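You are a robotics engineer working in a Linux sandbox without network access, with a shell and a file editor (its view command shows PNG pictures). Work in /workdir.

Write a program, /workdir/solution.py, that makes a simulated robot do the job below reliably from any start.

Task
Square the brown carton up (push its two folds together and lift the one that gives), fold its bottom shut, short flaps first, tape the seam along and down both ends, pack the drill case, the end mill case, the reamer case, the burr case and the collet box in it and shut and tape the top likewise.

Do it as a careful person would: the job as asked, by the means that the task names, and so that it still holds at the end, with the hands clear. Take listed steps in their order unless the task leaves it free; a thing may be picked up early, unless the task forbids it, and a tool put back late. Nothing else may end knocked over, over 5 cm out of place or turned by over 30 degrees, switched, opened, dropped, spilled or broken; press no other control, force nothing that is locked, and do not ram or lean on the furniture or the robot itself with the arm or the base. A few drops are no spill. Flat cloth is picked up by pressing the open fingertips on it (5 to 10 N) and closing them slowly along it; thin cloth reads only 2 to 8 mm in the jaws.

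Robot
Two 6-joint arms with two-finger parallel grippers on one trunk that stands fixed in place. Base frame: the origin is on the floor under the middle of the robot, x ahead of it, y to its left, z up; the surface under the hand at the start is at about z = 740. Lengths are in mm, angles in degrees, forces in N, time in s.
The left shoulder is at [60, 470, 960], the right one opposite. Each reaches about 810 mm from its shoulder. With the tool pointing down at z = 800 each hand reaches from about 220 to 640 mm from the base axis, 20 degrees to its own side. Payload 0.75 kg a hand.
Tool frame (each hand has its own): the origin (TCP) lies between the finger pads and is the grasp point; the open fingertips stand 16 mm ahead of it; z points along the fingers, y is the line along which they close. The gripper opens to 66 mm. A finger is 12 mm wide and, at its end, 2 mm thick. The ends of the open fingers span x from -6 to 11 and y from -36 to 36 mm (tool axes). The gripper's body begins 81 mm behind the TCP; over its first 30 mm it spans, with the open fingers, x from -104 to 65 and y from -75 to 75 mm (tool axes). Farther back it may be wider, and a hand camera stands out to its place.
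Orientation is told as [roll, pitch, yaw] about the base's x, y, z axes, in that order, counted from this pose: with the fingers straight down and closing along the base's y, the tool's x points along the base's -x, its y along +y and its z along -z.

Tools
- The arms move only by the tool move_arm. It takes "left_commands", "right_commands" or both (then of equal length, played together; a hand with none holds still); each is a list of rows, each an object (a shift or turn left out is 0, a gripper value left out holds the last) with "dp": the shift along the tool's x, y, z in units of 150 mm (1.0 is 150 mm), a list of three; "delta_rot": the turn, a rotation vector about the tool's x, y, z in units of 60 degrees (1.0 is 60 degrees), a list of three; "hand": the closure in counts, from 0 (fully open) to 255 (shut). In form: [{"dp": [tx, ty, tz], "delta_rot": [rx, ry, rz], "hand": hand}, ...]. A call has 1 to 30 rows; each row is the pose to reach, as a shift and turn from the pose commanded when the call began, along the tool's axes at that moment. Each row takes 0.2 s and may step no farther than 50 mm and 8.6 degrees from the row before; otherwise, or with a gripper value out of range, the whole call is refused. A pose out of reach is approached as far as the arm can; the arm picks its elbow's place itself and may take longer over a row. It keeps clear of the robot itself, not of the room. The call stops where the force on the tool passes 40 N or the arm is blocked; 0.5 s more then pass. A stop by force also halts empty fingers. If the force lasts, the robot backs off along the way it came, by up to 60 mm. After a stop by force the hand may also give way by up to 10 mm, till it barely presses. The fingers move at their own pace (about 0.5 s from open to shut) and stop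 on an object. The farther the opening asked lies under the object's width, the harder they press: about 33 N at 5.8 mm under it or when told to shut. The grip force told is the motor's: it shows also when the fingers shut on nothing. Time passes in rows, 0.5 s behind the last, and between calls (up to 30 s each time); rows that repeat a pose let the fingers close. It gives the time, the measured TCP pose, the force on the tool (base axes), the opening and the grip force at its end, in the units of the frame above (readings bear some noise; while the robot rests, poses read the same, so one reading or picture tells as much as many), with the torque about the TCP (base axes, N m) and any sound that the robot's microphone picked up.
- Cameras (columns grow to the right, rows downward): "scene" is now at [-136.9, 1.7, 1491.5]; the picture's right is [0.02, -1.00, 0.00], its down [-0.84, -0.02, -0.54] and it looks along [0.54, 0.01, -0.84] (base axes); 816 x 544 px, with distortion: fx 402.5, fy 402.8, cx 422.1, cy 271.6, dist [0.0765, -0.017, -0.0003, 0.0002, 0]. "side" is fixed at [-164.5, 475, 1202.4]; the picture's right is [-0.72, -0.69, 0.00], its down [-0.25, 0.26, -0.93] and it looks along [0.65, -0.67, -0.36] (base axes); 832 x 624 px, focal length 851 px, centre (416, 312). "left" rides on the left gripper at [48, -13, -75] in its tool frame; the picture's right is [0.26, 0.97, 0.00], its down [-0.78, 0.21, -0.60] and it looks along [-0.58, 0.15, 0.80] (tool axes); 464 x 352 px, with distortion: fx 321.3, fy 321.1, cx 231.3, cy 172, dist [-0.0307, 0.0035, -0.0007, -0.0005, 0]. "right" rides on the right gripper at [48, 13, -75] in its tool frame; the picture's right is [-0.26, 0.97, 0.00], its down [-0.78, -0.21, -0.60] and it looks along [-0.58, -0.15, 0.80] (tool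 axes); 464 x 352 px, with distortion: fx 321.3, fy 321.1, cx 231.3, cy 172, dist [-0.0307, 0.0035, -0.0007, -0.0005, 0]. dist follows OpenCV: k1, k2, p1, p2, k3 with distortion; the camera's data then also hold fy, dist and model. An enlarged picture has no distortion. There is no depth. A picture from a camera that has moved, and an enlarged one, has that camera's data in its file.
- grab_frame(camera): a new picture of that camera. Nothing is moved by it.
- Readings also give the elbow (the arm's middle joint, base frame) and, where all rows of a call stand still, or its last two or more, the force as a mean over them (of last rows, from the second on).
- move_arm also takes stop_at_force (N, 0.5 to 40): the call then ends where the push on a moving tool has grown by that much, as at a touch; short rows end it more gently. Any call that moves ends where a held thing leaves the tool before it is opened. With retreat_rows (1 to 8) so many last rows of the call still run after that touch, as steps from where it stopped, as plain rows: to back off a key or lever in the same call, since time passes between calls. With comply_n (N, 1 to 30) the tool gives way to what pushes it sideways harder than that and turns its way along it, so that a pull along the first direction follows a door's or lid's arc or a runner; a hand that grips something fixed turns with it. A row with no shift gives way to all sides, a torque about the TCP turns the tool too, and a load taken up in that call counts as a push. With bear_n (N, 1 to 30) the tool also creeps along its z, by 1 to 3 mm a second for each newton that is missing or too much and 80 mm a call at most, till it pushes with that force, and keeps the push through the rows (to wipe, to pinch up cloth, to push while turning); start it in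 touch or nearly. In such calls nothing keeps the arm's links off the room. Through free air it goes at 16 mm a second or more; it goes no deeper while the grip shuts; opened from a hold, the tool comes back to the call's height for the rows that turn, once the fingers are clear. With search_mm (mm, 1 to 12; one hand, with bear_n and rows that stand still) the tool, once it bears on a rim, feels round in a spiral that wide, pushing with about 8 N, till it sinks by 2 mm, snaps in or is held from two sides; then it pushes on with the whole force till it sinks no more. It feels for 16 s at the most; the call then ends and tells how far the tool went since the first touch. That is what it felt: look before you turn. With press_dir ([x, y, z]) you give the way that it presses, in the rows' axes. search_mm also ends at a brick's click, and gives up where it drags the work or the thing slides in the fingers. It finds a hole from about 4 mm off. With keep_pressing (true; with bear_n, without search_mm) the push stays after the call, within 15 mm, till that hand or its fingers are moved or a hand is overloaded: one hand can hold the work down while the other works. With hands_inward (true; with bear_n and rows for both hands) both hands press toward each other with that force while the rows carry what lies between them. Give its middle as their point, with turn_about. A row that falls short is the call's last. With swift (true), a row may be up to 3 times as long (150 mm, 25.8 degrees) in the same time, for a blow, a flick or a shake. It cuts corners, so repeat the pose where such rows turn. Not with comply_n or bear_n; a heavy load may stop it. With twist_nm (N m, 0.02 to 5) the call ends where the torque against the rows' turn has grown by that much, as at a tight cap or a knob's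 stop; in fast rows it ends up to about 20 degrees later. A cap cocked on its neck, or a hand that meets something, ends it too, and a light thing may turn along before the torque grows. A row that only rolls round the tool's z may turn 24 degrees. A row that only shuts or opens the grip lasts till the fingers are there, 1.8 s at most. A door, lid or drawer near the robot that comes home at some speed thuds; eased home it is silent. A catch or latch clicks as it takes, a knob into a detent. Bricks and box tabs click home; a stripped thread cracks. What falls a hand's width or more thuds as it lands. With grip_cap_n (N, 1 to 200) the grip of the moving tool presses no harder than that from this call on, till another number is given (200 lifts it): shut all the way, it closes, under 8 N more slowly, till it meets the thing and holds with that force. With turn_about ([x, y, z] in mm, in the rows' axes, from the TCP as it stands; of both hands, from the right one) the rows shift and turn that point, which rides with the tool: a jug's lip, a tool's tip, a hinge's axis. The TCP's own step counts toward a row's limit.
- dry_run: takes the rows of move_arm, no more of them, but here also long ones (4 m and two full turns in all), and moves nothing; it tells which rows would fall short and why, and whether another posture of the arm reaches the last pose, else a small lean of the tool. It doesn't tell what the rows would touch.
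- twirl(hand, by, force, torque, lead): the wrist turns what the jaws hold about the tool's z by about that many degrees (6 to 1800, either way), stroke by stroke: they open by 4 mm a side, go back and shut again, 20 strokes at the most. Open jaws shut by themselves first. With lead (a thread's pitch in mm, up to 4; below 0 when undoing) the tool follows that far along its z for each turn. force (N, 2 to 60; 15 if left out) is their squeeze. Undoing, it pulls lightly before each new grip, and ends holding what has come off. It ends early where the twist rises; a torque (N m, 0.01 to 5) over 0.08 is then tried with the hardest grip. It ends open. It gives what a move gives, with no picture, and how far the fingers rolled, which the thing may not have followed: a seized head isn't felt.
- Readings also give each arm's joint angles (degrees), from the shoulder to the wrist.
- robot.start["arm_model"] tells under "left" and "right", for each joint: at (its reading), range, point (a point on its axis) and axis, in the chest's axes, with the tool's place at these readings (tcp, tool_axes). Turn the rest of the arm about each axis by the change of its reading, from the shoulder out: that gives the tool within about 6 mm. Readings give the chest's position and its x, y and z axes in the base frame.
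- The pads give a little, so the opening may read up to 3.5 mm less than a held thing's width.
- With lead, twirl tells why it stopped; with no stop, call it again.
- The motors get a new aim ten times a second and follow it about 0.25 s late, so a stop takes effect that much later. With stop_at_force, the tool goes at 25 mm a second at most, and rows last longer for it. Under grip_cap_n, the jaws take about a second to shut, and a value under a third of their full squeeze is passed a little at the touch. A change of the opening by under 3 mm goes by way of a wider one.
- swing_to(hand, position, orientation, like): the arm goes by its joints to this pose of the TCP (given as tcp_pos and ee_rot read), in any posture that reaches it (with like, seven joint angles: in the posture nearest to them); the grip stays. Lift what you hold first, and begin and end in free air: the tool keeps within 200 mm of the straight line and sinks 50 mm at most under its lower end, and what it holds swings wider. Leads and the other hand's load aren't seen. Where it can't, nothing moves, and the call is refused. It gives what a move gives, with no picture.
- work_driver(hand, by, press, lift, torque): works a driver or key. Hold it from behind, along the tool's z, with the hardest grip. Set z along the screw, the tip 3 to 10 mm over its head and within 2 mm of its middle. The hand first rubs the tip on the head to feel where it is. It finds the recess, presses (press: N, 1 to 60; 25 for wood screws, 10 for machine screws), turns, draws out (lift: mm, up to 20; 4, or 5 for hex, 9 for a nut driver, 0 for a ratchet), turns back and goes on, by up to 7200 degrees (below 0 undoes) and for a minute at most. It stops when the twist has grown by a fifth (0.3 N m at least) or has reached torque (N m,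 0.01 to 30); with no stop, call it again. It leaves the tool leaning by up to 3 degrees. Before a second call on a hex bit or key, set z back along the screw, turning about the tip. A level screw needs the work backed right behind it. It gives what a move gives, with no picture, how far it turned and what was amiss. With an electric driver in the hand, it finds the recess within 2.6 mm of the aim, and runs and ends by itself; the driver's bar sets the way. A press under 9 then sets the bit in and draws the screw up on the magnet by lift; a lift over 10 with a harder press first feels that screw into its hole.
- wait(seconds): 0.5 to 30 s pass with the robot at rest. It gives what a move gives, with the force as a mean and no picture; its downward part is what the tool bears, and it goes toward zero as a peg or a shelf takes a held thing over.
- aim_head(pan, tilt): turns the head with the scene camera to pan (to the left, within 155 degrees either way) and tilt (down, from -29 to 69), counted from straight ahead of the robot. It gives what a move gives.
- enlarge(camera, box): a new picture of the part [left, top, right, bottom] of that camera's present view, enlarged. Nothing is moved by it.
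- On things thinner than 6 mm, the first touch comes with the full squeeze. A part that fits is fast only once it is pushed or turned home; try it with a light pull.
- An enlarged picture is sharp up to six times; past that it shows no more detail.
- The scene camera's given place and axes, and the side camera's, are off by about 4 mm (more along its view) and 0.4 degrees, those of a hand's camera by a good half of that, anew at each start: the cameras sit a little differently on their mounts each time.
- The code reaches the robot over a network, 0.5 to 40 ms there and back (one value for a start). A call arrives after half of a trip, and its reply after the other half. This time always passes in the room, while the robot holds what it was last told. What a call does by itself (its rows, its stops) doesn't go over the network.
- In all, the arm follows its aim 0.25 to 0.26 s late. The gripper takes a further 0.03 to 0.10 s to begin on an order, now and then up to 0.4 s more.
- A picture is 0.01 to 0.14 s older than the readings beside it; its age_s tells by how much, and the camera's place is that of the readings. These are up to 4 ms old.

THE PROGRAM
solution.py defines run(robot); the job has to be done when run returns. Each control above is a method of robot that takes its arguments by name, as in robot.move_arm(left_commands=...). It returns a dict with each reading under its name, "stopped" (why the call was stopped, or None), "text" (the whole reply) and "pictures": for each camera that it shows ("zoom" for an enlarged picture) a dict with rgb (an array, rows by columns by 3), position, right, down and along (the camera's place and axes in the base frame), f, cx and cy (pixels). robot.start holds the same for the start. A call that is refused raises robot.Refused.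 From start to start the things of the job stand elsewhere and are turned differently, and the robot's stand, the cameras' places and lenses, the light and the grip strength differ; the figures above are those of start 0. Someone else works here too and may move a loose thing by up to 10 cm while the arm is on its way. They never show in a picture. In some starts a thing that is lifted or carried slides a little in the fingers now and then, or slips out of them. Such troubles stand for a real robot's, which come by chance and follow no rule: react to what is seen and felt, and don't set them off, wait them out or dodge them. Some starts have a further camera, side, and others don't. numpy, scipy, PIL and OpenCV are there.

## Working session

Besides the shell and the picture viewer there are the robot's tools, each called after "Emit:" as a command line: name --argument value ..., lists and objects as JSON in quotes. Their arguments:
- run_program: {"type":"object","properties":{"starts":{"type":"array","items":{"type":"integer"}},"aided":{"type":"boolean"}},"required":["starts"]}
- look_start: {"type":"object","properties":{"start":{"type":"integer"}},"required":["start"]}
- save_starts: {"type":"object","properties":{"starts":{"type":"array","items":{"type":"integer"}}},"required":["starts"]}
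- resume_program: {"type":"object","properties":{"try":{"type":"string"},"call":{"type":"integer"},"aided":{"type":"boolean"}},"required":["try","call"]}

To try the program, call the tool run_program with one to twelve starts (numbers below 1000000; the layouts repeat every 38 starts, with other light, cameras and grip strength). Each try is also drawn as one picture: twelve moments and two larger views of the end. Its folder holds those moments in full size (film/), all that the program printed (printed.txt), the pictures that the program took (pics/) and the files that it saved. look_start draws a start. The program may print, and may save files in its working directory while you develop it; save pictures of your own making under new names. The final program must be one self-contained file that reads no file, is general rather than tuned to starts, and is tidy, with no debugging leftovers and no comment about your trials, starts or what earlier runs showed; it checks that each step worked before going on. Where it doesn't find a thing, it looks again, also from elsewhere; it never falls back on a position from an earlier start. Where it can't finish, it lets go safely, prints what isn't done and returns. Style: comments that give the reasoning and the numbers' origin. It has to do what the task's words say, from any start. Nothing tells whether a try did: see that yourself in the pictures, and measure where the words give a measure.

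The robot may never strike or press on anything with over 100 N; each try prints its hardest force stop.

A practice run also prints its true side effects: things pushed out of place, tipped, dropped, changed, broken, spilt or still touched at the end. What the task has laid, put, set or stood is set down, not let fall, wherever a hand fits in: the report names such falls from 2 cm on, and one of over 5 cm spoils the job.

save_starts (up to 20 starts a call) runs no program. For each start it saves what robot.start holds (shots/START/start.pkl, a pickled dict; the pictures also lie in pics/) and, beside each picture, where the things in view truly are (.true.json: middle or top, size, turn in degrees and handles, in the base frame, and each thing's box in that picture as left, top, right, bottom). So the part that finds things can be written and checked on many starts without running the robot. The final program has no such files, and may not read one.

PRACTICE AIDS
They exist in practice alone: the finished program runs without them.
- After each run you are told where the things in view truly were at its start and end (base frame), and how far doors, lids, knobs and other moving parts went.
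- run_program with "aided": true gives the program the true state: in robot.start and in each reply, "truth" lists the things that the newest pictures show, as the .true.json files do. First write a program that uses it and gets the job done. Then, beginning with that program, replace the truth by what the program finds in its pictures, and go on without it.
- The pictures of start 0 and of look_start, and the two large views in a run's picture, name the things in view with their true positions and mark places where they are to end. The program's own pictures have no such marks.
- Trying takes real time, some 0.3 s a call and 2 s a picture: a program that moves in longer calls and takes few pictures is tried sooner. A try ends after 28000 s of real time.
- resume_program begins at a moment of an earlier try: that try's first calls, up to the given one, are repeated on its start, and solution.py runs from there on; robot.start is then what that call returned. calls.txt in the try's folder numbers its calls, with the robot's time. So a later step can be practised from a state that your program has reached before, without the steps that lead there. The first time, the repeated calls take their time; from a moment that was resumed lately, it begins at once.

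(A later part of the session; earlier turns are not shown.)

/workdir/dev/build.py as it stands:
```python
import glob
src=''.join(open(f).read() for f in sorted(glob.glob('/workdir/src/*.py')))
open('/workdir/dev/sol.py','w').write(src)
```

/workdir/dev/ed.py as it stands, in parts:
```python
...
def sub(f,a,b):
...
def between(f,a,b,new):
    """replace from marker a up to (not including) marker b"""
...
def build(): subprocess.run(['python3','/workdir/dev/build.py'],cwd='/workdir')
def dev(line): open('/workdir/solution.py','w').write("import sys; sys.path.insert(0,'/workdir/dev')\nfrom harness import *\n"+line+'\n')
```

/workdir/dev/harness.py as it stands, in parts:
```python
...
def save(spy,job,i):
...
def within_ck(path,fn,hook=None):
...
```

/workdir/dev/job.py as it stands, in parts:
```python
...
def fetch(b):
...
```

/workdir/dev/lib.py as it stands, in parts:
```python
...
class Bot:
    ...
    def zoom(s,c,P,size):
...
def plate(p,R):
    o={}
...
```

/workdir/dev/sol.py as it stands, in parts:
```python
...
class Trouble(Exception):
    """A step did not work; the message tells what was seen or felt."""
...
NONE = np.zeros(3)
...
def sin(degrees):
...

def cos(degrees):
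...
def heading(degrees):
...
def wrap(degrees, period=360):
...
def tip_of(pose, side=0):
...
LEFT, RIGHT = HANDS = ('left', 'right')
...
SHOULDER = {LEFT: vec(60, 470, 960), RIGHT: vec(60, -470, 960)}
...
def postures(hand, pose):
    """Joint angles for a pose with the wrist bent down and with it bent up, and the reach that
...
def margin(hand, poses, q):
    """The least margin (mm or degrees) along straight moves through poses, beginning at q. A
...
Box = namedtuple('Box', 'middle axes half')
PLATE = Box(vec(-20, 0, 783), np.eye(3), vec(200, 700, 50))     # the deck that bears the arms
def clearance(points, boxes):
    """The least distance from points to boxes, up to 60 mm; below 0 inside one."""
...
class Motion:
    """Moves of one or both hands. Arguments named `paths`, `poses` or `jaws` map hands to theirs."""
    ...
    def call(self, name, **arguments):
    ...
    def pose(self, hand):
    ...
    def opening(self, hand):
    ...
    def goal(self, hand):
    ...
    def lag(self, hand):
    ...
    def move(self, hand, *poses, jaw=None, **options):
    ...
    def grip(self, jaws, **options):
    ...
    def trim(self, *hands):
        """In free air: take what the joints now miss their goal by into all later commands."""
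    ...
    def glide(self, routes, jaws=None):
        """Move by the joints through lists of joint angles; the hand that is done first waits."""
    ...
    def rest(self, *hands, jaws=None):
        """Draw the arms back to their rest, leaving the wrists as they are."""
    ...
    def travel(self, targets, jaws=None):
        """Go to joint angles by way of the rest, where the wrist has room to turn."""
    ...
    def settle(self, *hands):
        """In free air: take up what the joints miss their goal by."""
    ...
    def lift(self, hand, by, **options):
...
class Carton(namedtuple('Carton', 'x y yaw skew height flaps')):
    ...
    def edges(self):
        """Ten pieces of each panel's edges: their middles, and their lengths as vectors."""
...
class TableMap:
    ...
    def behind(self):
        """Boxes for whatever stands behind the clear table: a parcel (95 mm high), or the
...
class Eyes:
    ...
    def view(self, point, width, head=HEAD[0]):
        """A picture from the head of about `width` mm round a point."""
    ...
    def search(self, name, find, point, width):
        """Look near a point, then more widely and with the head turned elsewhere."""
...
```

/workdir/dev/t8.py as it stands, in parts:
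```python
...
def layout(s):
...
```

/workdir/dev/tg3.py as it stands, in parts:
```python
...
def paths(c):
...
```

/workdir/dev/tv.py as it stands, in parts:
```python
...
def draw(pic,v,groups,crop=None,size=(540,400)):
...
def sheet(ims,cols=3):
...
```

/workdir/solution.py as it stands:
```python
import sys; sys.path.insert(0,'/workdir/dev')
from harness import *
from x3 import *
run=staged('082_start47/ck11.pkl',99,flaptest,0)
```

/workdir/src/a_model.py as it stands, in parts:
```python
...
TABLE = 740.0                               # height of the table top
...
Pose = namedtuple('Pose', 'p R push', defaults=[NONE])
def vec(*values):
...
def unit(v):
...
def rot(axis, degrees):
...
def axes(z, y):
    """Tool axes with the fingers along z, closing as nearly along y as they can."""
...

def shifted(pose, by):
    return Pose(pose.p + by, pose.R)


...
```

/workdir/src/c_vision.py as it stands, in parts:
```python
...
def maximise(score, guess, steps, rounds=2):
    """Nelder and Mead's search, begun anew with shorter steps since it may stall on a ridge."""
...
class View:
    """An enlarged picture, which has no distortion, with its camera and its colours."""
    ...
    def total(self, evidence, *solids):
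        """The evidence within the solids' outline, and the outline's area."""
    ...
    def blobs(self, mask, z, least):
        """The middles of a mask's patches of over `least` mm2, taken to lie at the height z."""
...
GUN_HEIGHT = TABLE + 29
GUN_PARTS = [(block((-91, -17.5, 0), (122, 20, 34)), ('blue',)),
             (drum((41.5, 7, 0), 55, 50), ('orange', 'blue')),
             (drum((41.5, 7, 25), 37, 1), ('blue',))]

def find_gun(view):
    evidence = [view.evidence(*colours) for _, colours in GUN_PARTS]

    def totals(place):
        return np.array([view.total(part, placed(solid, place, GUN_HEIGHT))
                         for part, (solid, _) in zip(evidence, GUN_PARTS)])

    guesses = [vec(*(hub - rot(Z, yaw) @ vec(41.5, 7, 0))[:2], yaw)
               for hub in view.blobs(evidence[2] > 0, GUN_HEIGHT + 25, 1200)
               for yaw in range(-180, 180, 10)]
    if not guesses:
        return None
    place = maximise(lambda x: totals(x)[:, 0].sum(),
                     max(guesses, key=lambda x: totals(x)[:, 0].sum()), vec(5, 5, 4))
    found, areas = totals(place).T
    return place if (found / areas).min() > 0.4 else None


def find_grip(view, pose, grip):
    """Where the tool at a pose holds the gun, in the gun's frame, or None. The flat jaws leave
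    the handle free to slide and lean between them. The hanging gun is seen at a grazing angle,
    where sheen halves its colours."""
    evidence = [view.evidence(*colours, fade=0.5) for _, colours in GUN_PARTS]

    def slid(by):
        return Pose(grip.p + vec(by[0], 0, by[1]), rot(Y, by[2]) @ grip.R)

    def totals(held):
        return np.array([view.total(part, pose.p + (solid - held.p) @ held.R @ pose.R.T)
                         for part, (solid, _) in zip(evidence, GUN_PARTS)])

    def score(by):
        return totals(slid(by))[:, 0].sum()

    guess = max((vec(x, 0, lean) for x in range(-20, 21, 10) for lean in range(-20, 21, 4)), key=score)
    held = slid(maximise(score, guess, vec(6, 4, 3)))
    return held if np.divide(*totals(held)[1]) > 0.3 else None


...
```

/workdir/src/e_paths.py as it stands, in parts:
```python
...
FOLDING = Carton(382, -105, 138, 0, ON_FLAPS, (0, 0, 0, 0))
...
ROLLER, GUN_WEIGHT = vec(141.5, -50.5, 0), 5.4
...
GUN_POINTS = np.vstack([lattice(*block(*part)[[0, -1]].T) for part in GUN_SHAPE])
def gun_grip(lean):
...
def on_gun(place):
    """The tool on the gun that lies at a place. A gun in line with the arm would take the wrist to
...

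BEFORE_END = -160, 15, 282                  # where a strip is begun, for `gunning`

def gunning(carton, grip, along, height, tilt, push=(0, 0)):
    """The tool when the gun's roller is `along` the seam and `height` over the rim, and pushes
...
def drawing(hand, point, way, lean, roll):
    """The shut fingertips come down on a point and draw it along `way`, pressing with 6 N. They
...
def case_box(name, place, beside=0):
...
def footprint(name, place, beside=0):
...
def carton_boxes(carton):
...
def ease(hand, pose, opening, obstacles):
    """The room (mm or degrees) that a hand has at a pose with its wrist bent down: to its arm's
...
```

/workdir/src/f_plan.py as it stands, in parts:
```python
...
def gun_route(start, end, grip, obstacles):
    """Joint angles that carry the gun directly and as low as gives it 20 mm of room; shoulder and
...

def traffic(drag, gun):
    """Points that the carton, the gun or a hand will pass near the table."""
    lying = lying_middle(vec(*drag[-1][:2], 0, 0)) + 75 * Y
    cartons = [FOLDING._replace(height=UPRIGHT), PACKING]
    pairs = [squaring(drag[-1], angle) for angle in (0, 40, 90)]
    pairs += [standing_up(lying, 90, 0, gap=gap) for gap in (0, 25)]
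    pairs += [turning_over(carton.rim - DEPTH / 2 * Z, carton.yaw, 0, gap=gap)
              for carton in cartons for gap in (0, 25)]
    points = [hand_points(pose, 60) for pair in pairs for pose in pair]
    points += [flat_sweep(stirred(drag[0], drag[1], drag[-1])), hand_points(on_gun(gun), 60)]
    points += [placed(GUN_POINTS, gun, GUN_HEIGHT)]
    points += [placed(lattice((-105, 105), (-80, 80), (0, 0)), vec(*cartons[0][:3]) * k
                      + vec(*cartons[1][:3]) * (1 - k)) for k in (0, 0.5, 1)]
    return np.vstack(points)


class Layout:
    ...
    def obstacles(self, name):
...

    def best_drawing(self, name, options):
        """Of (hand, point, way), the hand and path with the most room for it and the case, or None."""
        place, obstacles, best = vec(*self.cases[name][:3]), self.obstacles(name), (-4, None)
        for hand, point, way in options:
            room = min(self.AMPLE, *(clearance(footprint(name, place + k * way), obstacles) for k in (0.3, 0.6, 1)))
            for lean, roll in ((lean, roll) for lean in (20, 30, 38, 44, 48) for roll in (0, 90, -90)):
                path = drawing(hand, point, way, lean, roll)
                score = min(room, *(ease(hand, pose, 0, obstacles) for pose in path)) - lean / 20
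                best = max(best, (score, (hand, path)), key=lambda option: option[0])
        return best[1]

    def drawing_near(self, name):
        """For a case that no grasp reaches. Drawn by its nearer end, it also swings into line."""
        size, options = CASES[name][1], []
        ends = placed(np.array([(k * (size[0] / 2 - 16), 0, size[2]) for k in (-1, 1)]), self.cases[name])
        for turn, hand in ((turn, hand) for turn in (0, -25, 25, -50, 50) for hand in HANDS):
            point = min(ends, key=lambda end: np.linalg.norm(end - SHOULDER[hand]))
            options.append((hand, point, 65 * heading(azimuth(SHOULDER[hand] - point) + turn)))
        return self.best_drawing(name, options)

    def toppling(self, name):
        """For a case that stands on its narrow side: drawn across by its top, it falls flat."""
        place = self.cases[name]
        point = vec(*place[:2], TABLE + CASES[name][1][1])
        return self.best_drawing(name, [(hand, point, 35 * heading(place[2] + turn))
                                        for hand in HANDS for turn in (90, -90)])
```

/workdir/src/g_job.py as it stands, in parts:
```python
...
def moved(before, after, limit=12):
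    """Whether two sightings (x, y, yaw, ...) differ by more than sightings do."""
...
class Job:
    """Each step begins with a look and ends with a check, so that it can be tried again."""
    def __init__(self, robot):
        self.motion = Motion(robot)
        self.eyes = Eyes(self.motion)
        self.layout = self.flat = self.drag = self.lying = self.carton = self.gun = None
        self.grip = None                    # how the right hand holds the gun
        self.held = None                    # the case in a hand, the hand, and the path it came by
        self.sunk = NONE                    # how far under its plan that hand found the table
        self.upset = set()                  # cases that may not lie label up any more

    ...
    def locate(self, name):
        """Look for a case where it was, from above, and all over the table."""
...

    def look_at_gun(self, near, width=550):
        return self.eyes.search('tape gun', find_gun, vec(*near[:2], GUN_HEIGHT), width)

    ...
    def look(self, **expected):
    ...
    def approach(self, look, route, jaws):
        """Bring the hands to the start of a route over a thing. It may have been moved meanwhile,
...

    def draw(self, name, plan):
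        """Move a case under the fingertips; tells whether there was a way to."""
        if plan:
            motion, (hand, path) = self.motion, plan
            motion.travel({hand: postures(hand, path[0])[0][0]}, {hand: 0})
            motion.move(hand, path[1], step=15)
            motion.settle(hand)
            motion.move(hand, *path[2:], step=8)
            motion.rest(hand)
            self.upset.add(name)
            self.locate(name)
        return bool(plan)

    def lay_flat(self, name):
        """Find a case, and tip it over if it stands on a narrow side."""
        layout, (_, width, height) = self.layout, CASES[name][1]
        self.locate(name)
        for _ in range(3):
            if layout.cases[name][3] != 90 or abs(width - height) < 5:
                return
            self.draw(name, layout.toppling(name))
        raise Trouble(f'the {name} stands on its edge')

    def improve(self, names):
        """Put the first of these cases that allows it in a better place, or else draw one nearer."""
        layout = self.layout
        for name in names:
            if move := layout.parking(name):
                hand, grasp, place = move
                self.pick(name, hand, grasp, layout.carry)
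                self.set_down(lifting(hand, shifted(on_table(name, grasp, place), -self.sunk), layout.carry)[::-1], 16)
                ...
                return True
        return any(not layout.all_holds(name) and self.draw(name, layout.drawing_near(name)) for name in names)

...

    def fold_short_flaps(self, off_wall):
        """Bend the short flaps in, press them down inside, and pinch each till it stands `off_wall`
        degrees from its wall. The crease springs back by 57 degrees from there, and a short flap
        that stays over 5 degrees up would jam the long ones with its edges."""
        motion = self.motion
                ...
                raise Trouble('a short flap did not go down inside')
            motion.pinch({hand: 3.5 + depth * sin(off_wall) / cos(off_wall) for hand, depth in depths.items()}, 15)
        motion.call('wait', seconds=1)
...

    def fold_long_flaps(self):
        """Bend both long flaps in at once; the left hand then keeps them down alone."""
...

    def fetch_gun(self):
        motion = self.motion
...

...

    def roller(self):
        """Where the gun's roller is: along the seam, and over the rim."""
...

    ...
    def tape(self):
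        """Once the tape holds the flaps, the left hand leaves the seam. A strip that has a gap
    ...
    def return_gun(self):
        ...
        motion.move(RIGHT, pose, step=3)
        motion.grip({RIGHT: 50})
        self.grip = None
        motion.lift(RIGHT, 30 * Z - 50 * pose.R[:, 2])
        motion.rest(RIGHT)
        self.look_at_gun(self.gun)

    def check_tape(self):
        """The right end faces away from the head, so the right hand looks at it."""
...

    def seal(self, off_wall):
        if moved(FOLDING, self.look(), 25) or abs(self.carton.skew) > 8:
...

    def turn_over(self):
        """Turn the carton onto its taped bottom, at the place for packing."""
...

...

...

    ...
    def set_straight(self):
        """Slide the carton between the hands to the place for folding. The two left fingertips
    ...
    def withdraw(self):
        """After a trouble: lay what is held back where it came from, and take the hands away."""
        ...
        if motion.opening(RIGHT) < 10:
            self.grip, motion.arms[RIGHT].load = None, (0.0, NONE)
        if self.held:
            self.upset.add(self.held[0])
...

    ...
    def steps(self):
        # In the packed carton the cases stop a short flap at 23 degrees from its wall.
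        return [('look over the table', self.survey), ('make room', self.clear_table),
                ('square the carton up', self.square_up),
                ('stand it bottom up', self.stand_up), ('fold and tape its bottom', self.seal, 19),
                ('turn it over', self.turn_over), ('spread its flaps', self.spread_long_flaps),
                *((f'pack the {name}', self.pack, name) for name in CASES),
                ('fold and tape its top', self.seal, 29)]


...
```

```bash
cd /workdir/dev; cut -c1-260 ../runs/083_start47/log.txt; ls ../runs/083_start47/pics | tail -4; python3 - <<'EOF'
from PIL import Image
import glob
F=sorted(glob.glob('/workdir/runs/083_start47/pics/*zoom.png'))[-2:]
s=Image.new('RGB',(1400,470)); [s.paste(Image.open(f).convert('RGB').resize((700,470)),(i*700,0)) for i,f in enumerate(F)]; s.save('/workdir/view/s.png')
EOF
```

```text
[538] grip [20.9 20.7] read [30.2, 29.6] bbf=90 fbf=90 lbf=89.7 ltf=145.1 rbf=89.7 rtf=148 box [ 6.3 -1.5 -0. ] 0 0 lag [2.8 2.5 1.1] [-8.3  2.4  2. ] F 0 0
[540] grip [20.8 21.2] read [30.2, 29.1] bbf=90 fbf=90 lbf=89.7 ltf=145.1 rbf=89.7 rtf=148 box [ 6.3 -1.5 -0. ] 0 0 lag [2.8 2.5 1.1] [-8.5  2.5  1.9] F 0 0
[543] grip [56 56] read [56.4, 55.6] bbf=90 fbf=90 lbf=89.7 ltf=132.5 rbf=89.7 rtf=138 box [ 6.3 -1.5 -0. ] 0 0 lag [2.8 2.5 0.6] [-5.7  1.9  2. ] F 0 0
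  [547] fold_short_flaps [435.0, -46.0, 790.0] -43.0 90 btf=-73.6 bw=91.3 rtf=87.8 rw=88.7
  [577] fold_long_flaps [438.0, -40.0, 790.0] -42.0 90 bbf=90 btf=90.1 bw=91.3 fbf=90 ftf=90.3 lbf=89.7 ltf=90 lw=88.7 rtf=90
[577] saved fetch
  [590] NOTE heard: thud None
[594]  gun None
== [595] FAILED t=1228 cpu=30 heard heard: thud
    [438.0, -40.0, 790.0] -42.0 90 bbf=90 btf=90 bw=91.3 fbf=90 ftf=90.3 lbf=89.7 ltf=90 lw=88.7 rtf=90
    true [387.5 -98.2 789.9] yaw -42.2 up [ 0. -0.  1.] th 88.7 | seen [ 387.4 -100.8  137.4    0.5  838.    90.    90.    90.    90. ]
652_zoom.json
652_zoom.png
653_zoom.json
653_zoom.png
```

View /workdir/view/s.png

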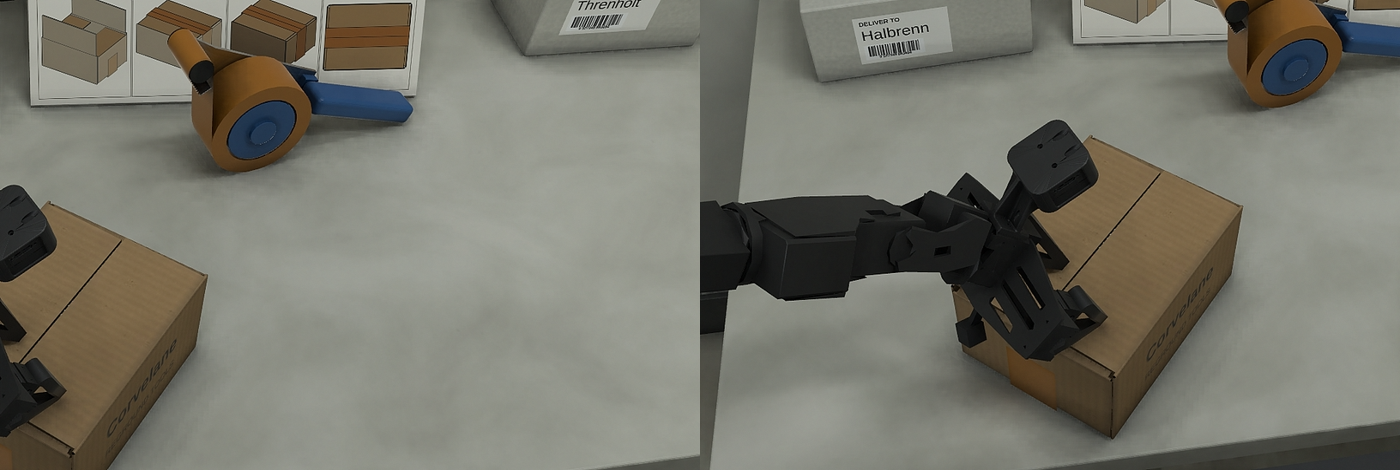

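```bash
cd /workdir/dev; cp -r ../src ../bak/082; python3 - <<'EOF'
from ed import *
between('c_vision.py','def find_gun(view):','def find_grip(','''# A gun that has fallen may be rolled about its length. For each roll, the pitch at which it comes
# to rest on its handle's end and its roller or tape roll, and the height of its origin then.
GUN_LIES = {0: (0, 29), 180: (0, 29), 90: (-7, 46), -90: (-21, 47)}


def gun_frame(place):
    pitch, height = GUN_LIES[place[3]]
    return Pose(vec(*place[:2], TABLE + height), rot(Z, place[2]) @ rot(Y, pitch) @ rot(X, place[3]))


def find_gun(view, rolls=(0,)):
    """The gun's place and roll, or None. From the plate's side the hub does not count."""
    evidence = [view.evidence(*colours) for _, colours in GUN_PARTS]

    def totals(place):
        frame = gun_frame(place)
        parts = GUN_PARTS[:3 if frame.R[:, 2] @ unit(view.position - frame.p) > 0.2 else 2]
        return np.array([view.total(part, carried(solid, frame)) for part, (solid, _) in zip(evidence, parts)]).T

    def fit(roll):
        def score(place):
            return totals(np.r_[place, roll])[0].sum()

        reach = gun_frame((0, 0, 0, roll)).R @ GUN_PARTS[0][0].mean(0)
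        guesses = [vec(*(handle - rot(Z, yaw) @ reach)[:2], yaw) for handle in handles for yaw in range(-180, 180, 10)]
        return np.r_[maximise(score, max(guesses, key=score), vec(8, 8, 5)), roll]

    handles = view.blobs(evidence[0] > 0, GUN_HEIGHT + 10, 1000)
    if not handles:
        return None
    place = max(map(fit, rolls), key=lambda option: totals(option)[0].sum())
    return place if np.divide(*totals(place)).min() > 0.4 else None


''')
sub('a_model.py','''def shifted(pose, by):''','''def carried(points, pose):
    """Points that are given in a pose's axes."""
    return pose.p + points @ pose.R.T


def shifted(pose, by):''')
build()
EOF
cat > t33.py <<'EOF'
from tv import *
from PIL import Image
def load(f):
    j=json.load(open(f[:-3]+'json')); j={k:np.array(v) if isinstance(v,list) else v for k,v in j.items()}; j['rgb']=np.array(Image.open(f).convert('RGB')); return j
if __name__=='__main__':
  ims=[]
  for a in sys.argv[1:]:
    r,n=a.split(':'); f=glob.glob(f'../runs/{r}*/pics/{n}_zoom.png')[0]; pic=load(f); v=View(pic); t=time.time(); p=find_gun(v,tuple(GUN_LIES)); print(a,p,'%.1fs'%(time.time()-t),[find_gun(v,(k,)) for k in GUN_LIES])
    ims.append(draw(pic,v,[] if p is None else [carried(s,gun_frame(p)) for s,_ in GUN_PARTS],None if p is None else (gun_frame(p).p,480),(470,350)))
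  sheet(ims)
EOF
ls ../runs/080*/pics ../runs/081*/pics | tail -30; python3 t33.py 083:652 082_start41:608
```

```text
346_zoom.json
346_zoom.png
348_zoom.json
348_zoom.png
350_zoom.json
350_zoom.png
352_zoom.json
352_zoom.png
354_zoom.json
354_zoom.png
356_zoom.json
356_zoom.png
358_zoom.json
358_zoom.png
360_zoom.json
360_zoom.png
365_zoom.json
365_zoom.png
367_zoom.json
367_zoom.png
369_zoom.json
369_zoom.png
371_zoom.json
371_zoom.png
373_zoom.json
373_zoom.png
375_zoom.json
375_zoom.png
376_zoom.json
376_zoom.png
083:652 [ 638.7 -369.2  102.4  -90. ] 1.3s [None, None, None, array([ 638.7, -369.2,  102.4,  -90. ])]
082_start41:608 [ 485.2 -402.1   12.4    0. ] 1.0s [array([ 485.2, -402.1,   12.4,    0. ]), array([ 488.4, -404.1,   30.6,  180. ]), None, None]
```

View /workdir/view/s.png

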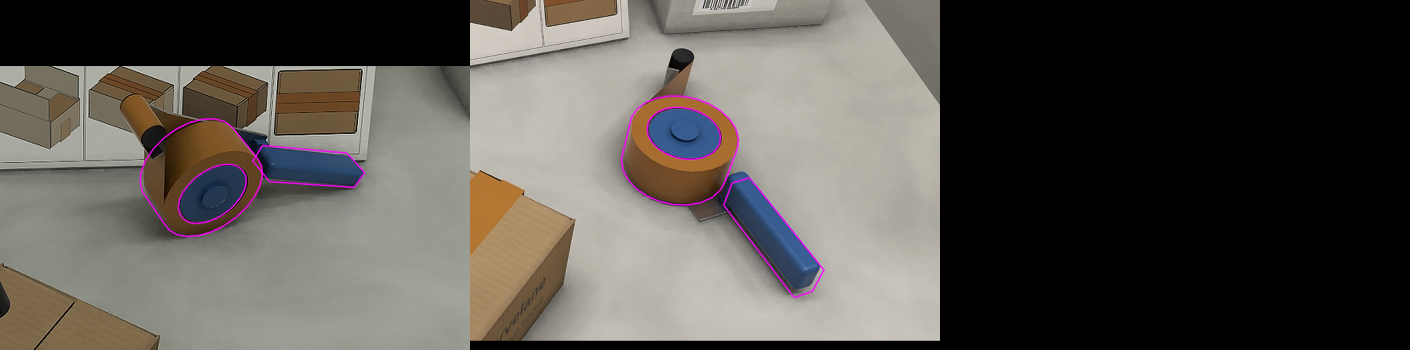

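```bash
cd /workdir/dev; python3 - <<'EOF'
from ed import *
sub('e_paths.py','''BEFORE_END = -160''','''def by_handle_end(place, lean):
    """The tool across the end of the handle, with either side of the gun up. Held there, the gun
    swings through between the fingers and hangs 270 mm under them."""
    frame = gun_frame(place)
    return Pose(carried(vec(-115, -17.5, 0), frame), axes(frame.R[:, 0] * sin(lean) - Z * cos(lean), -frame.R[:, 1]))


def laying_gun(place):
    """The hanging gun is lowered on its far end and drawn back, so that it lies down on its plate."""
    pose = by_handle_end(place, 40)
    return [shifted(pose, ahead * heading(place[2]) + up * Z)
            for ahead, up in ((190, 300), (190, 245), (90, 215), (20, 165), (0, 100), (0, 30), (0, 0))]


BEFORE_END = -160''')
between('f_plan.py','    def best_drawing(self','    def drawing_near(','')
sub('f_plan.py','''def traffic(drag, gun):''','''def best_drawing(options, outline, obstacles):
    """Of (hand, point, way), the hand and path with the most room for it and for the outline of
    what it draws, or None."""
    best = -4, None
    for hand, point, way in options:
        room = min(12, *(clearance(outline + k * way, obstacles) for k in (0.6, 1)))
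        for lean, roll in ((lean, roll) for lean in (20, 30, 38, 44, 48) for roll in (0, 90, -90)):
            path = drawing(hand, point, way, lean, roll)
            score = min(room, *(ease(hand, pose, 0, obstacles) for pose in path)) - lean / 20
            best = max(best, (score, (hand, path)), key=lambda option: option[0])
    return best[1]


def toppling_gun(place, obstacles):
    """For a gun that stands on edge: drawn across by its roll, it falls flat; on its plate, if it can."""
    frame = gun_frame(place)
    top = carried(GUN_PARTS[1][0], frame).mean(0) + 55 * Z
    return best_drawing([(RIGHT, top, side * 60 * frame.R[:, 2]) for side in (-1, 1)],
                        carried(GUN_POINTS, frame), obstacles)


def hanging_gun(place, obstacles):
    """For a gun that lies flat: from over its handle's end down to it, and up till it hangs."""
    def path(lean, share):
        pose = by_handle_end(place, lean)
        way = share * 200 * heading(place[2]) + (1 - share) * 150 * unit((SHOULDER[RIGHT] - pose.p) * (1, 1, 0))
        return [shifted(pose, 70 * Z), pose, shifted(pose, 45 * Z), shifted(pose, 320 * Z + way)]

    def room(poses):
        return min(margin(RIGHT, poses, postures(RIGHT, poses[0])[0][0]),
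                   *(ease(RIGHT, pose, 50, obstacles) for pose in poses), 12)

    best = max((path(lean, share) for lean in (0, 15, -15, 30, -30, 45, -45) for share in (0.7, 0.35, 0)), key=room)
    if room(best) < -4:
        raise Trouble('the tape gun has fallen where the hand cannot take it')
    return best


def traffic(drag, gun):''')
sub('f_plan.py','''        return self.best_drawing(name, options)''','''        return best_drawing(options, footprint(name, self.cases[name]), self.obstacles(name))''')
sub('f_plan.py','''        return self.best_drawing(name, [(hand, point, 35 * heading(place[2] + turn))
                                        for hand in HANDS for turn in (90, -90)])''','''        return best_drawing([(hand, point, 35 * heading(place[2] + turn)) for hand in HANDS for turn in (90, -90)],
                            footprint(name, place), self.obstacles(name))''')

between('g_job.py','    def draw(self, name, plan):','    def lay_flat(','''    def draw(self, hand, path):
        """Move a thing under the fingertips."""
        motion = self.motion
        motion.travel({hand: postures(hand, path[0])[0][0]}, {hand: 0})
        motion.move(hand, path[1], step=15)
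        motion.settle(hand)
        motion.move(hand, *path[2:], step=8)
        motion.rest(hand)

    def draw_case(self, name, plan):
        """Tells whether there was a way to."""
        if plan:
            self.upset.add(name)
            self.draw(*plan)
            self.locate(name)
        return bool(plan)

''')
sub('g_job.py','self.draw(name, layout.toppling(name))','self.draw_case(name, layout.toppling(name))')
sub('g_job.py','self.draw(name, layout.drawing_near(name))','self.draw_case(name, layout.drawing_near(name))')
sub('g_job.py','''    def look_at_gun(self, near, width=550):
        return self.eyes.search('tape gun', find_gun, vec(*near[:2], GUN_HEIGHT), width)''','''    def look_at_gun(self, near, width=550, rolls=(0,)):
        return self.eyes.search('tape gun', partial(find_gun, rolls=rolls), vec(*near[:2], GUN_HEIGHT), width)''')
between('g_job.py','    def fetch_gun(self):','    def roller(self):','''    def round_gun(self):
        """What the gun has to keep clear of."""
        cases = [case_box(name, place) for name, place in self.layout.cases.items()]
        return [PLATE] + cases + self.layout.table.behind() + carton_boxes(self.carton)

    def take_handle(self, pose):
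        motion = self.motion
        motion.move(RIGHT, shifted(pose, 40 * Z))
        motion.settle(RIGHT)
        motion.move(RIGHT, pose, step=10)
        motion.grip({RIGHT: 0}, grip_cap_n=200)
        if not 17 < motion.opening(RIGHT) < 28:
            raise Trouble(f'the gun\\'s handle is not squarely in the jaws ({motion.opening(RIGHT)} mm)')

    def leave_handle(self):
        motion = self.motion
        motion.grip({RIGHT: 50})
        self.grip = None
        motion.lift(RIGHT, 30 * Z - 50 * motion.goal(RIGHT).R[:, 2])
        motion.rest(RIGHT)

    def restore_gun(self):
        """See that the gun lies on its plate near its place; it may have slipped from the fingers."""
        motion, arm, place = self.motion, self.motion.arms[RIGHT], self.gun
        for _ in range(5):
            place = self.look_at_gun(place, 700, GUN_LIES)
            if place[3] == 0 and np.hypot(*(place - self.gun)[:2]) < 40 and abs(wrap(place[2] - self.gun[2])) < 20:
                return
            if abs(place[3]) == 90:
                plan = toppling_gun(place, self.round_gun())
                if not plan:
                    break
                self.draw(*plan)
                continue
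            up, down = hanging_gun(place, self.round_gun()), laying_gun(self.gun)
            motion.travel({RIGHT: postures(RIGHT, up[0])[0][0]}, {RIGHT: 50})
            motion.trim(RIGHT)
            self.take_handle(up[1])
            arm.load = GUN_WEIGHT, NONE
            motion.move(RIGHT, *up[2:], step=12)
            motion.glide({RIGHT: [postures(RIGHT, down[0])[0][0]]})
            motion.move(RIGHT, *down[1:-1], step=12)
            arm.load = 0.0, NONE
            motion.move(RIGHT, down[-1], step=5)
            self.leave_handle()
            place = self.gun
        raise Trouble('the tape gun cannot be brought back to its place')

    def fetch_gun(self):
        motion = self.motion
        pose = on_gun(self.approach(lambda: self.look_at_gun(self.gun), lambda place: {
            RIGHT: [shifted(on_gun(place), height * Z) for height in (110, 0)]}, {RIGHT: 50}))
        self.take_handle(pose)
        self.grip = gun_grip(50)
        motion.arms[RIGHT].load = GUN_WEIGHT, self.grip.R.T @ vec(80, 10, 0)
        motion.move(RIGHT, shifted(pose, 40 * Z), step=8)
        motion.move(RIGHT, shifted(pose, 110 * Z))

    def carry_gun(self, pose):
        motion, arm, end = self.motion, self.motion.arms[RIGHT], postures(RIGHT, pose)[0][0]
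        if arm.guessed or arm.q[4] < 0:
            return motion.travel({RIGHT: end})
        table = Box(vec(0, 0, TABLE), np.eye(3), vec(2000, 2000, 25))
        motion.glide({RIGHT: gun_route(arm.q, end, self.grip, [table] + self.round_gun())})

''')
sub('g_job.py','''        motion.grip({RIGHT: 50})
        self.grip = None
        motion.lift(RIGHT, 30 * Z - 50 * pose.R[:, 2])
        motion.rest(RIGHT)
        self.look_at_gun(self.gun)
''','''        self.leave_handle()
''')
between('g_job.py','    def seal(self, off_wall):','    def turn_over(','''    def seal(self):
        self.restore_gun()
        if not self.taped:
            if moved(FOLDING, self.look(), 25) or abs(self.carton.skew) > 8:
                self.set_straight()
            if max(self.carton.flaps[2:]) < 25:     # else the long flaps cover the short ones
                self.fold_short_flaps()
            self.fold_long_flaps()
            self.fetch_gun()
            self.tape()
            self.taped = True
            self.return_gun()
            self.restore_gun()
        self.taped = False
        self.check_tape()

''')
sub('g_job.py','''        self.held = None                    # the case''','''        self.taped = False                  # a strip is laid, and has yet to be checked
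        self.held = None                    # the case''')
sub('g_job.py','''    def fold_short_flaps(self, off_wall):
        """Bend the short flaps in, press them down inside, and pinch each till it stands `off_wall`
        degrees from its wall. The crease springs back by 57 degrees from there, and a short flap
        that stays over 5 degrees up would jam the long ones with its edges."""''','''    def fold_short_flaps(self):
        """Bend the short flaps in, press them down inside, and pinch each till it stands 19 degrees
        from its wall or meets the cases. The crease springs back by 57 degrees from there, and a
        short flap that stays over 5 degrees up would jam the long ones with its edges."""''')
sub('g_job.py','depth * sin(off_wall) / cos(off_wall)','depth * sin(19) / cos(19)')
sub('g_job.py','''        # In the packed carton the cases stop a short flap at 23 degrees from its wall.
''','')
sub('g_job.py','self.seal, 19)','self.seal)')
sub('g_job.py','self.seal, 29)','self.seal)')
sub('g_job.py','''            self.grip, motion.arms[RIGHT].load = None, (0.0, NONE)
''','''            self.grip = None
        if not self.grip:
            motion.arms[RIGHT].load = 0.0, NONE
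''')
build()
EOF
cat > x3.py <<'EOF'
from harness import *
def showgun(spy,job,tag='',near=(480,-400)):
    job.eyes.view(vec(*near,800),750); g=spy.now.get('blue tape gun'); print(f'[{spy.n}] {tag} gun',g and {k:v for k,v in g.items() if k not in('name','box','size')}); return g
def gunwatch(spy,job,film=True):
    job.gun=np.r_[job.gun[:3],0]; job.taped=False
    l=Job.look_at_gun
    def f(self,*a,**k):
        r=l(self,*a,**k); g=spy.now.get('blue tape gun'); print(f'[{spy.n}] seen',r,'true',g and (g['centre'],g['yaw'],g.get('tilt'))); return r
    Job.look_at_gun=f
    follow=Motion.follow
    def ff(self,paths,**k):
        if k.get('step')!=12 or not film: return follow(self,paths,**k)
        for row in zip(*paths.values()): follow(self,{h:[p] for h,p in zip(paths,row)},**k); showgun(spy,job,'tcp %s lag %s'%(self.pose(RIGHT).p,self.lag(RIGHT)),self.pose(RIGHT).p[:2])
    Motion.follow=ff
def drop(job,where):
    m=job.motion; job.fetch_gun(); b=gunning(job.carton,job.grip,*BEFORE_END)
    if where<=1:
        q=m.arms[RIGHT].q; m.glide({RIGHT:[q+where*(postures(RIGHT,b)[0][0]-q)+vec(0,-8,6,0,0,0)*(where<1)]})
    else: job.carry_gun(b); job.roll((-130,50,280),(where-200,65,275),step=20)
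    m.grip({RIGHT:50}); job.grip=None; m.arms[RIGHT].load=0.,NONE; m.call('wait',seconds=2); job.withdraw.plain(job)
def drops(*ws):
    def fn(job):
        for w in ws:
            print('--- drop',w); drop(job,w); job.restore_gun()
    return fn
EOF
python3 - <<'EOF'
from ed import *
dev("from x3 import *\nrun=within_ck('083_start47/fetch.pkl',drops(1,0.5),gunwatch)")
EOF
cat > t34.py <<'EOF'
from tv import *
job=pickle.load(open('../runs/083_start47/fetch.pkl','rb'))[1]; O=job.round_gun(); print(job.gun)
p=vec(638.7,-369.2,102.4,-90); r=toppling_gun(p,O); print(r and [tip_of(x) for x in r[1]])
for p in (vec(590,-380,102,180),vec(500,-450,40,180),vec(450,-600,-150,0),vec(450,-600,180,180),vec(550,-300,140,180)):
    try: print(p,[x.p for x in hanging_gun(p,O)])
    except Trouble as t: print(p,t)
for pl in [(495,-606,9),(441,-526,13),(455,-519,25),(496,-439,-2),(524,-518,26),(523,-657,-7),(375,-639,7),(438,-568,-2),(385,-730,10),(419,-650,34),(456,-534,-10),(456,-534,-25),(380,-450,-20),(540,-530,-20)]:
    d=laying_gun(vec(*pl,0)); print(pl,'%d'%margin(RIGHT,d,postures(RIGHT,d[0])[0][0]),[int(ease(RIGHT,x,22,[PLATE])) for x in d],[int(postures(RIGHT,x)[0][0][4]) for x in d])
EOF
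python3 t34.py
```

```text
[ 416.1 -722.9    9. ]
[array([ 615.3, -332.5,  920.3]), array([ 629.8, -328.9,  865.3]), array([ 629.8, -328.9,  850.3]), array([ 571.2, -341.8,  850.3]), array([ 571.2, -341.8,  865.3]), array([ 571.2, -341.8,  920.3])]
[ 590. -380.  102.  180.] [array([ 596.8, -496.1,  839. ]), array([ 596.8, -496.1,  769. ]), array([ 596.8, -496.1,  814. ]), array([ 522.7, -357. , 1089. ])]
[ 500. -450.   40.  180.] [array([ 400.7, -510.5,  839. ]), array([ 400.7, -510.5,  769. ]), array([ 400.7, -510.5,  814. ]), array([ 463.2, -415.2, 1089. ])]
[ 450. -600. -150.    0.] [array([ 540.8, -527.3,  839. ]), array([ 540.8, -527.3,  769. ]), array([ 540.8, -527.3,  814. ]), array([ 374.9, -592. , 1089. ])]
[ 450. -600.  180.  180.] [array([ 565. , -617.5,  839. ]), array([ 565. , -617.5,  769. ]), array([ 565. , -617.5,  814. ]), array([ 381.8, -604.9, 1089. ])]
[ 550. -300.  140.  180.] [array([ 626.8, -387.3,  839. ]), array([ 626.8, -387.3,  769. ]), array([ 626.8, -387.3,  814. ]), array([ 475.1, -303.8, 1089. ])]
(495, -606, 9) 20 [60, 60, 60, 56, 46, 24, 22] [53, 44, 40, 38, 33, 31, 31]
(441, -526, 13) 16 [60, 57, 55, 55, 42, -8, -20] [48, 38, 37, 37, 32, 33, 36]
(455, -519, 25) 21 [60, 60, 60, 60, 54, 11, 5] [53, 45, 46, 46, 41, 36, 36]
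(496, -439, -2) -31 [-98, -97, 15, 9, -103, 15, 9] [44, 33, 25, 14, 6, 25, 33]
(524, -518, 26) 22 [60, 60, 60, 60, 56, 48, 47] [57, 48, 45, 43, 38, 34, 33]
(523, -657, -7) 15 [38, 46, 45, 31, 20, 24, 30] [52, 42, 32, 25, 20, 22, 25]
(375, -639, 7) 21 [60, 60, 60, 60, 41, -28, -35] [55, 46, 50, 52, 46, 39, 38]
(438, -568, -2) 9 [39, 49, 42, 36, 25, -14, -29] [44, 34, 31, 28, 22, 31, 37]
(385, -730, 10) 25 [60, 60, 60, 60, 60, 13, 8] [64, 56, 59, 59, 53, 46, 44]
(419, -650, 34) 26 [60, 60, 60, 60, 60, 48, 42] [72, 64, 68, 68, 62, 54, 52]
(456, -534, -10) -75 [-102, -101, -99, 11, -105, -99, -100] [42, 32, 24, 15, 4, 29, 39]
(456, -534, -25) 7 [34, 43, 39, 31, 20, 0, -8] [44, 34, 29, 25, 20, 30, 38]
(380, -450, -20) 9 [59, 53, 60, 43, 25, -28, -49] [46, 36, 41, 46, 39, 38, 43]
(540, -530, -20) 7 [22, 28, 37, 19, -96, 23, 34] [48, 38, 28, 19, 13, 21, 27]
```

```bash
cd /workdir/dev; python3 - <<'EOF'
from ed import *
between('e_paths.py','def laying_gun(place):','BEFORE_END = -160','''def laying_gun(place):
    """The hanging gun is lowered on its far end and drawn back, so that it lies down on its plate.
    The fingers' first lean starts it the right way."""
    way = (190, 300, 0), (190, 245, 0), (90, 215, 0.5), (20, 165, 1), (0, 100, 1), (0, 30, 1), (0, 0, 1)
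    paths = [[shifted(by_handle_end(place, 30 + share * (lean - 30)), ahead * heading(place[2]) + up * Z)
              for ahead, up, share in way] for lean in (0, -15, -30)]
    return max(paths, key=lambda path: min(15, *(ease(RIGHT, pose, 50, [PLATE]) for pose in path)))


''')
build()
EOF
python3 t34.py | tail -14
```

```text
(495, -606, 9) 25 [52, 60, 60, 60, 60, 60, 55] [66, 56, 64, 67, 55, 42, 37]
(441, -526, 13) 24 [48, 55, 55, 51, 55, 51, 38] [60, 50, 60, 64, 50, 35, 29]
(455, -519, 25) 25 [60, 60, 60, 60, 60, 56, 44] [64, 54, 62, 65, 51, 38, 32]
(496, -439, -2) 0 [-100, -99, -99, -100, -99, -99, -99] [59, 49, 59, 65, 51, 38, 32]
(524, -518, 26) 25 [44, 60, 60, 60, 60, 60, 60] [69, 59, 66, 69, 56, 44, 40]
(523, -657, -7) 14 [28, 32, 33, 31, 33, 33, 33] [68, 57, 65, 70, 57, 45, 41]
(375, -639, 7) 24 [60, 60, 60, 60, 60, 50, 36] [63, 54, 62, 64, 50, 35, 28]
(438, -568, -2) 13 [27, 32, 31, 29, 32, 32, 32] [58, 48, 59, 64, 50, 35, 28]
(385, -730, 10) 25 [60, 60, 60, 60, 60, 60, 53] [72, 62, 68, 67, 55, 42, 37]
(419, -650, 34) 25 [60, 60, 60, 60, 60, 60, 58] [76, 67, 71, 67, 55, 43, 39]
(456, -534, -10) -2 [-102, -102, -102, -102, -102, -102, -102] [57, 47, 58, 64, 50, 35, 28]
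(456, -534, -25) 11 [23, 27, 27, 25, 27, 27, 27] [58, 48, 58, 64, 50, 35, 28]
(380, -450, -20) 21 [43, 49, 50, 48, 53, 39, 22] [58, 47, 60, 64, 49, 29, 21]
(540, -530, -20) 7 [15, 18, 18, 16, 18, 18, 18] [64, 54, 62, 68, 55, 42, 38]
```

```bash
cd /workdir/dev; python3 - <<'EOF'
from ed import *
sub('e_paths.py','''def by_handle_end(place, lean):''','''def by_handle_end(place, lean, turn):''')
sub('e_paths.py','''    frame = gun_frame(place)
    return Pose(carried(vec(-115, -17.5, 0), frame), axes(frame.R[:, 0] * sin(lean) - Z * cos(lean), -frame.R[:, 1]))''','''    frame = gun_frame(place)
    R = axes(frame.R[:, 0] * sin(lean) - Z * cos(lean), -frame.R[:, 1])
    return Pose(carried(vec(-115, -17.5, 0), frame), rot(Z, turn) @ R)''')
sub('e_paths.py','''    paths = [[shifted(by_handle_end(place, 30 + share * (lean - 30)), ahead * heading(place[2]) + up * Z)
              for ahead, up, share in way] for lean in (0, -15, -30)]''','''    paths = [[shifted(by_handle_end(place, 30 + share * (lean - 30), turn), ahead * heading(place[2] + turn) + up * Z)
              for ahead, up, share in way] for turn in (0, 12, -12) for lean in (0, -15, -30)]''')
sub('f_plan.py','''    def path(lean, share):
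        pose = by_handle_end(place, lean)''','''    def path(turn, lean, share):
        pose = by_handle_end(place, lean, turn)''')
sub('f_plan.py','''    best = max((path(lean, share) for lean in (0, 15, -15, 30, -30, 45, -45) for share in (0.7, 0.35, 0)), key=room)''','''    best = max((path(turn, lean, share) for turn in (0, 12, -12) for lean in (0, 15, -15, 30, -30, 45, -45)
                for share in (0.7, 0.35, 0)), key=room)''')
build()
EOF
time python3 t34.py | tail -14 | cut -c1-60
```

```text
(495, -606, 9) 25 [52, 60, 60, 60, 60, 60, 55] [66, 56, 64, 
(441, -526, 13) 24 [48, 55, 55, 51, 55, 51, 38] [60, 50, 60,
(455, -519, 25) 25 [60, 60, 60, 60, 60, 56, 44] [64, 54, 62,
(496, -439, -2) 10 [21, 24, 24, 22, 24, 24, 24] [60, 50, 59,
(524, -518, 26) 25 [44, 60, 60, 60, 60, 60, 60] [69, 59, 66,
(523, -657, -7) 14 [28, 32, 33, 31, 33, 33, 33] [68, 57, 65,
(375, -639, 7) 24 [60, 60, 60, 60, 60, 50, 36] [63, 54, 62, 
(438, -568, -2) 13 [27, 32, 31, 29, 32, 32, 32] [58, 48, 59,
(385, -730, 10) 25 [60, 60, 60, 60, 60, 60, 53] [72, 62, 68,
(419, -650, 34) 25 [60, 60, 60, 60, 60, 60, 58] [76, 67, 71,
(456, -534, -10) 7 [15, 18, 18, 16, 18, 18, 18] [57, 47, 58,
(456, -534, -25) 11 [23, 27, 27, 25, 27, 27, 27] [58, 48, 58
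(380, -450, -20) 21 [43, 49, 50, 48, 53, 39, 22] [58, 47, 60
(540, -530, -20) 7 [15, 18, 18, 16, 18, 18, 18] [64, 54, 62,
real	0m6.379s
user	0m6.507s
sys	0m0.080s
```

Emit:
resume_program --try "083_start47" --call 577 --aided true

```text
start 47: the program ran to its end; ended at 1268 s after 44 calls; force stops 0; side effects: none; picture: runs/084_start47/film.png
truly, at the start (base frame, mm): brown carton middle [379.0, -353.0, 742.0], turned -15.0 degrees; drill case middle [381.0, -153.0, 751.0], turned 15.0 degrees; brown carton inside top [369.0, -394.0, 818.0], turned -15.0 degrees; end mill case middle [363.0, -45.0, 752.0], turned -16.0 degrees; reamer case middle [576.0, -154.0, 753.0], turned -114.0 degrees; burr case middle [456.0, 132.0, 750.0], turned 120.0 degrees; collet box middle [478.0, 7.0, 764.0], turned -91.0 degrees; brown carton left wall middle [355.0, -346.0, 748.0], turned to 2.0 degrees (shut 90.0, open 0.0); brown carton left bottom flap middle [334.0, -426.0, 748.0], turned to 0.0 degrees (shut 90.0, open 0.0); brown carton front bottom flap middle [357.0, -436.0, 742.0], turned to 0.0 degrees (shut 90.0, open 0.0); brown carton left top flap middle [376.0, -267.0, 748.0], turned to 0.0 degrees (shut 90.0, open 0.0); brown carton front top flap middle [401.0, -269.0, 742.0], turned to 0.0 degrees (shut 90.0, open 0.0); brown carton back wall middle [524.0, -391.0, 751.0], turned to 178.0 degrees (shut 90.0, open 0.0); brown carton back bottom flap middle [502.0, -474.0, 751.0], turned to 0.0 degrees (shut 90.0, open 0.0); brown carton back top flap middle [546.0, -308.0, 751.0], turned to 0.0 degrees (shut 90.0, open 0.0); brown carton right bottom flap middle [528.0, -477.0, 744.0], turned to -0.0 degrees (shut 90.0, open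 0.0)
truly, at the end (base frame, mm): brown carton middle [438.0, -41.0, 790.0], turned -42.0 degrees; drill case middle [437.0, -131.0, 758.0], turned -130.0 degrees; brown carton inside top [387.0, -98.0, 748.0], turned -42.0 degrees; burr case middle [375.0, -113.0, 779.0], turned 45.0 degrees; collet box middle [418.0, -61.0, 793.0], turned -132.0 degrees; blue tape gun middle [520.0, -406.0, 767.0], turned 136.0 degrees
truly, parts that move: brown carton left wall turns from 90 (shut) to 0 (open) degrees: 2 at the start, 2 to 88.7 on the way, 88.7 at the end; brown carton left bottom flap turns from 90 (shut) to 0 (open) degrees: 0 at the start, 0 to 89.9 on the way, 89.7 at the end; brown carton front bottom flap turns from 90 (shut) to 0 (open) degrees: 0 at the start, 0 to 90.2 on the way, 90 at the end; brown carton left top flap turns from 90 (shut) to 0 (open) degrees: 0 at the start, 0 to 145.2 on the way, 87.5 at the end; brown carton front top flap turns from 90 (shut) to 0 (open) degrees: 0 at the start, -68.1 to 90.3 on the way, 42.3 at the end; brown carton back wall turns from 90 (shut) to 0 (open) degrees: 178 at the start, 91.3 to 178 on the way, 91.3 at the end; brown carton back bottom flap turns from 90 (shut) to 0 (open) degrees: 0 at the start, 0 to 90.2 on the way, 90 at the end; brown carton back top flap turns from 90 (shut) to 0 (open) degrees: 0 at the start, -73.6 to 90.3 on the way, 38.7 at the end
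```

```bash
cd /workdir/dev; cut -c1-260 ../runs/084_start47/log.txt; ls ../runs/084_start47/pics | grep zoom.png | tail -22 | tr '\n' ' '; cat > last.py <<'EOF'
"""last.py RUN n [skip] [cols]: the last n zoom pictures"""
from tv import *
from PIL import Image
F=sorted(glob.glob(f'/workdir/runs/{sys.argv[1]}*/pics/*zoom.png'),key=lambda f:int(f.split('/')[-1].split('_')[0])); n=int(sys.argv[2]); skip=int(sys.argv[3]) if len(sys.argv)>3 else 0; cols=int(sys.argv[4]) if len(sys.argv)>4 else 3
F=F[len(F)-n-skip:len(F)-skip]; w=1440//cols; ims=[]
for f in F:
    im=cv2.resize(np.array(Image.open(f).convert('RGB')),(w,w*2//3),interpolation=cv2.INTER_AREA); cv2.putText(im,f.split('/')[-1][:4],(4,18),0,.6,(255,0,255),2); ims.append(im)
sheet(ims,cols)
EOF
python3 last.py 084 6 6
```

```text
--- drop 1
[578] seen [ 415.1 -723.4    8.6    0. ] true None
[581] seen [ 415.  -723.2    8.7    0. ] true ([423.0, -721.0, 769.0], 9.0, 0)
  [590] NOTE heard: thud None
[598] seen [ 645.1 -376.4  104.5  -90. ] true ([642.0, -367.0, 789.0], 103.0, 90)
Traceback (most recent call last):
  File "/workdir/dev/harness.py", line 178, in run
    try: fn(job)
         ~~^^^^^
  File "/workdir/dev/x3.py", line 24, in fn
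    print('--- drop',w); drop(job,w); job.restore_gun()
                                      ~~~~~~~~~~~~~~~^^
  File "/workdir/dev/sol.py", line 2075, in restore_gun
    place = self.look_at_gun(place, 700, GUN_LIES)
  File "/workdir/dev/x3.py", line 8, in f
    r=l(self,*a,**k); g=spy.now.get('blue tape gun'); print(f'[{spy.n}] seen',r,'true',g and (g['centre'],g['yaw'],g.get('tilt'))); return r
  File "/workdir/dev/sol.py", line 1714, in look_at_gun
    return self.eyes.search('tape gun', partial(find_gun, rolls=rolls), vec(*near[:2], GUN_HEIGHT), width)
           ~~~~~~~~~~~~~~~~^^^^^^^^^^^^^^^^^^^^^^^^^^^^^^^^^^^^^^^^^^^^^^^^^^^^^^^^^^^^^^^^^^^^^^^^^^^^^^^
  File "/workdir/dev/sol.py", line 1153, in search
    raise Trouble(f'the {name} was not found')
sol.Trouble: the tape gun was not found
== [621] END t=1268 cpu=15 heard heard: thud
    [438.0, -41.0, 790.0] -42.0 90 
636_zoom.png 637_zoom.png 640_zoom.png 657_zoom.png 658_zoom.png 664_zoom.png 665_zoom.png 666_zoom.png 667_zoom.png 668_zoom.png 671_zoom.png 672_zoom.png 673_zoom.png 676_zoom.png 677_zoom.png 678_zoom.png 681_zoom.png 
```

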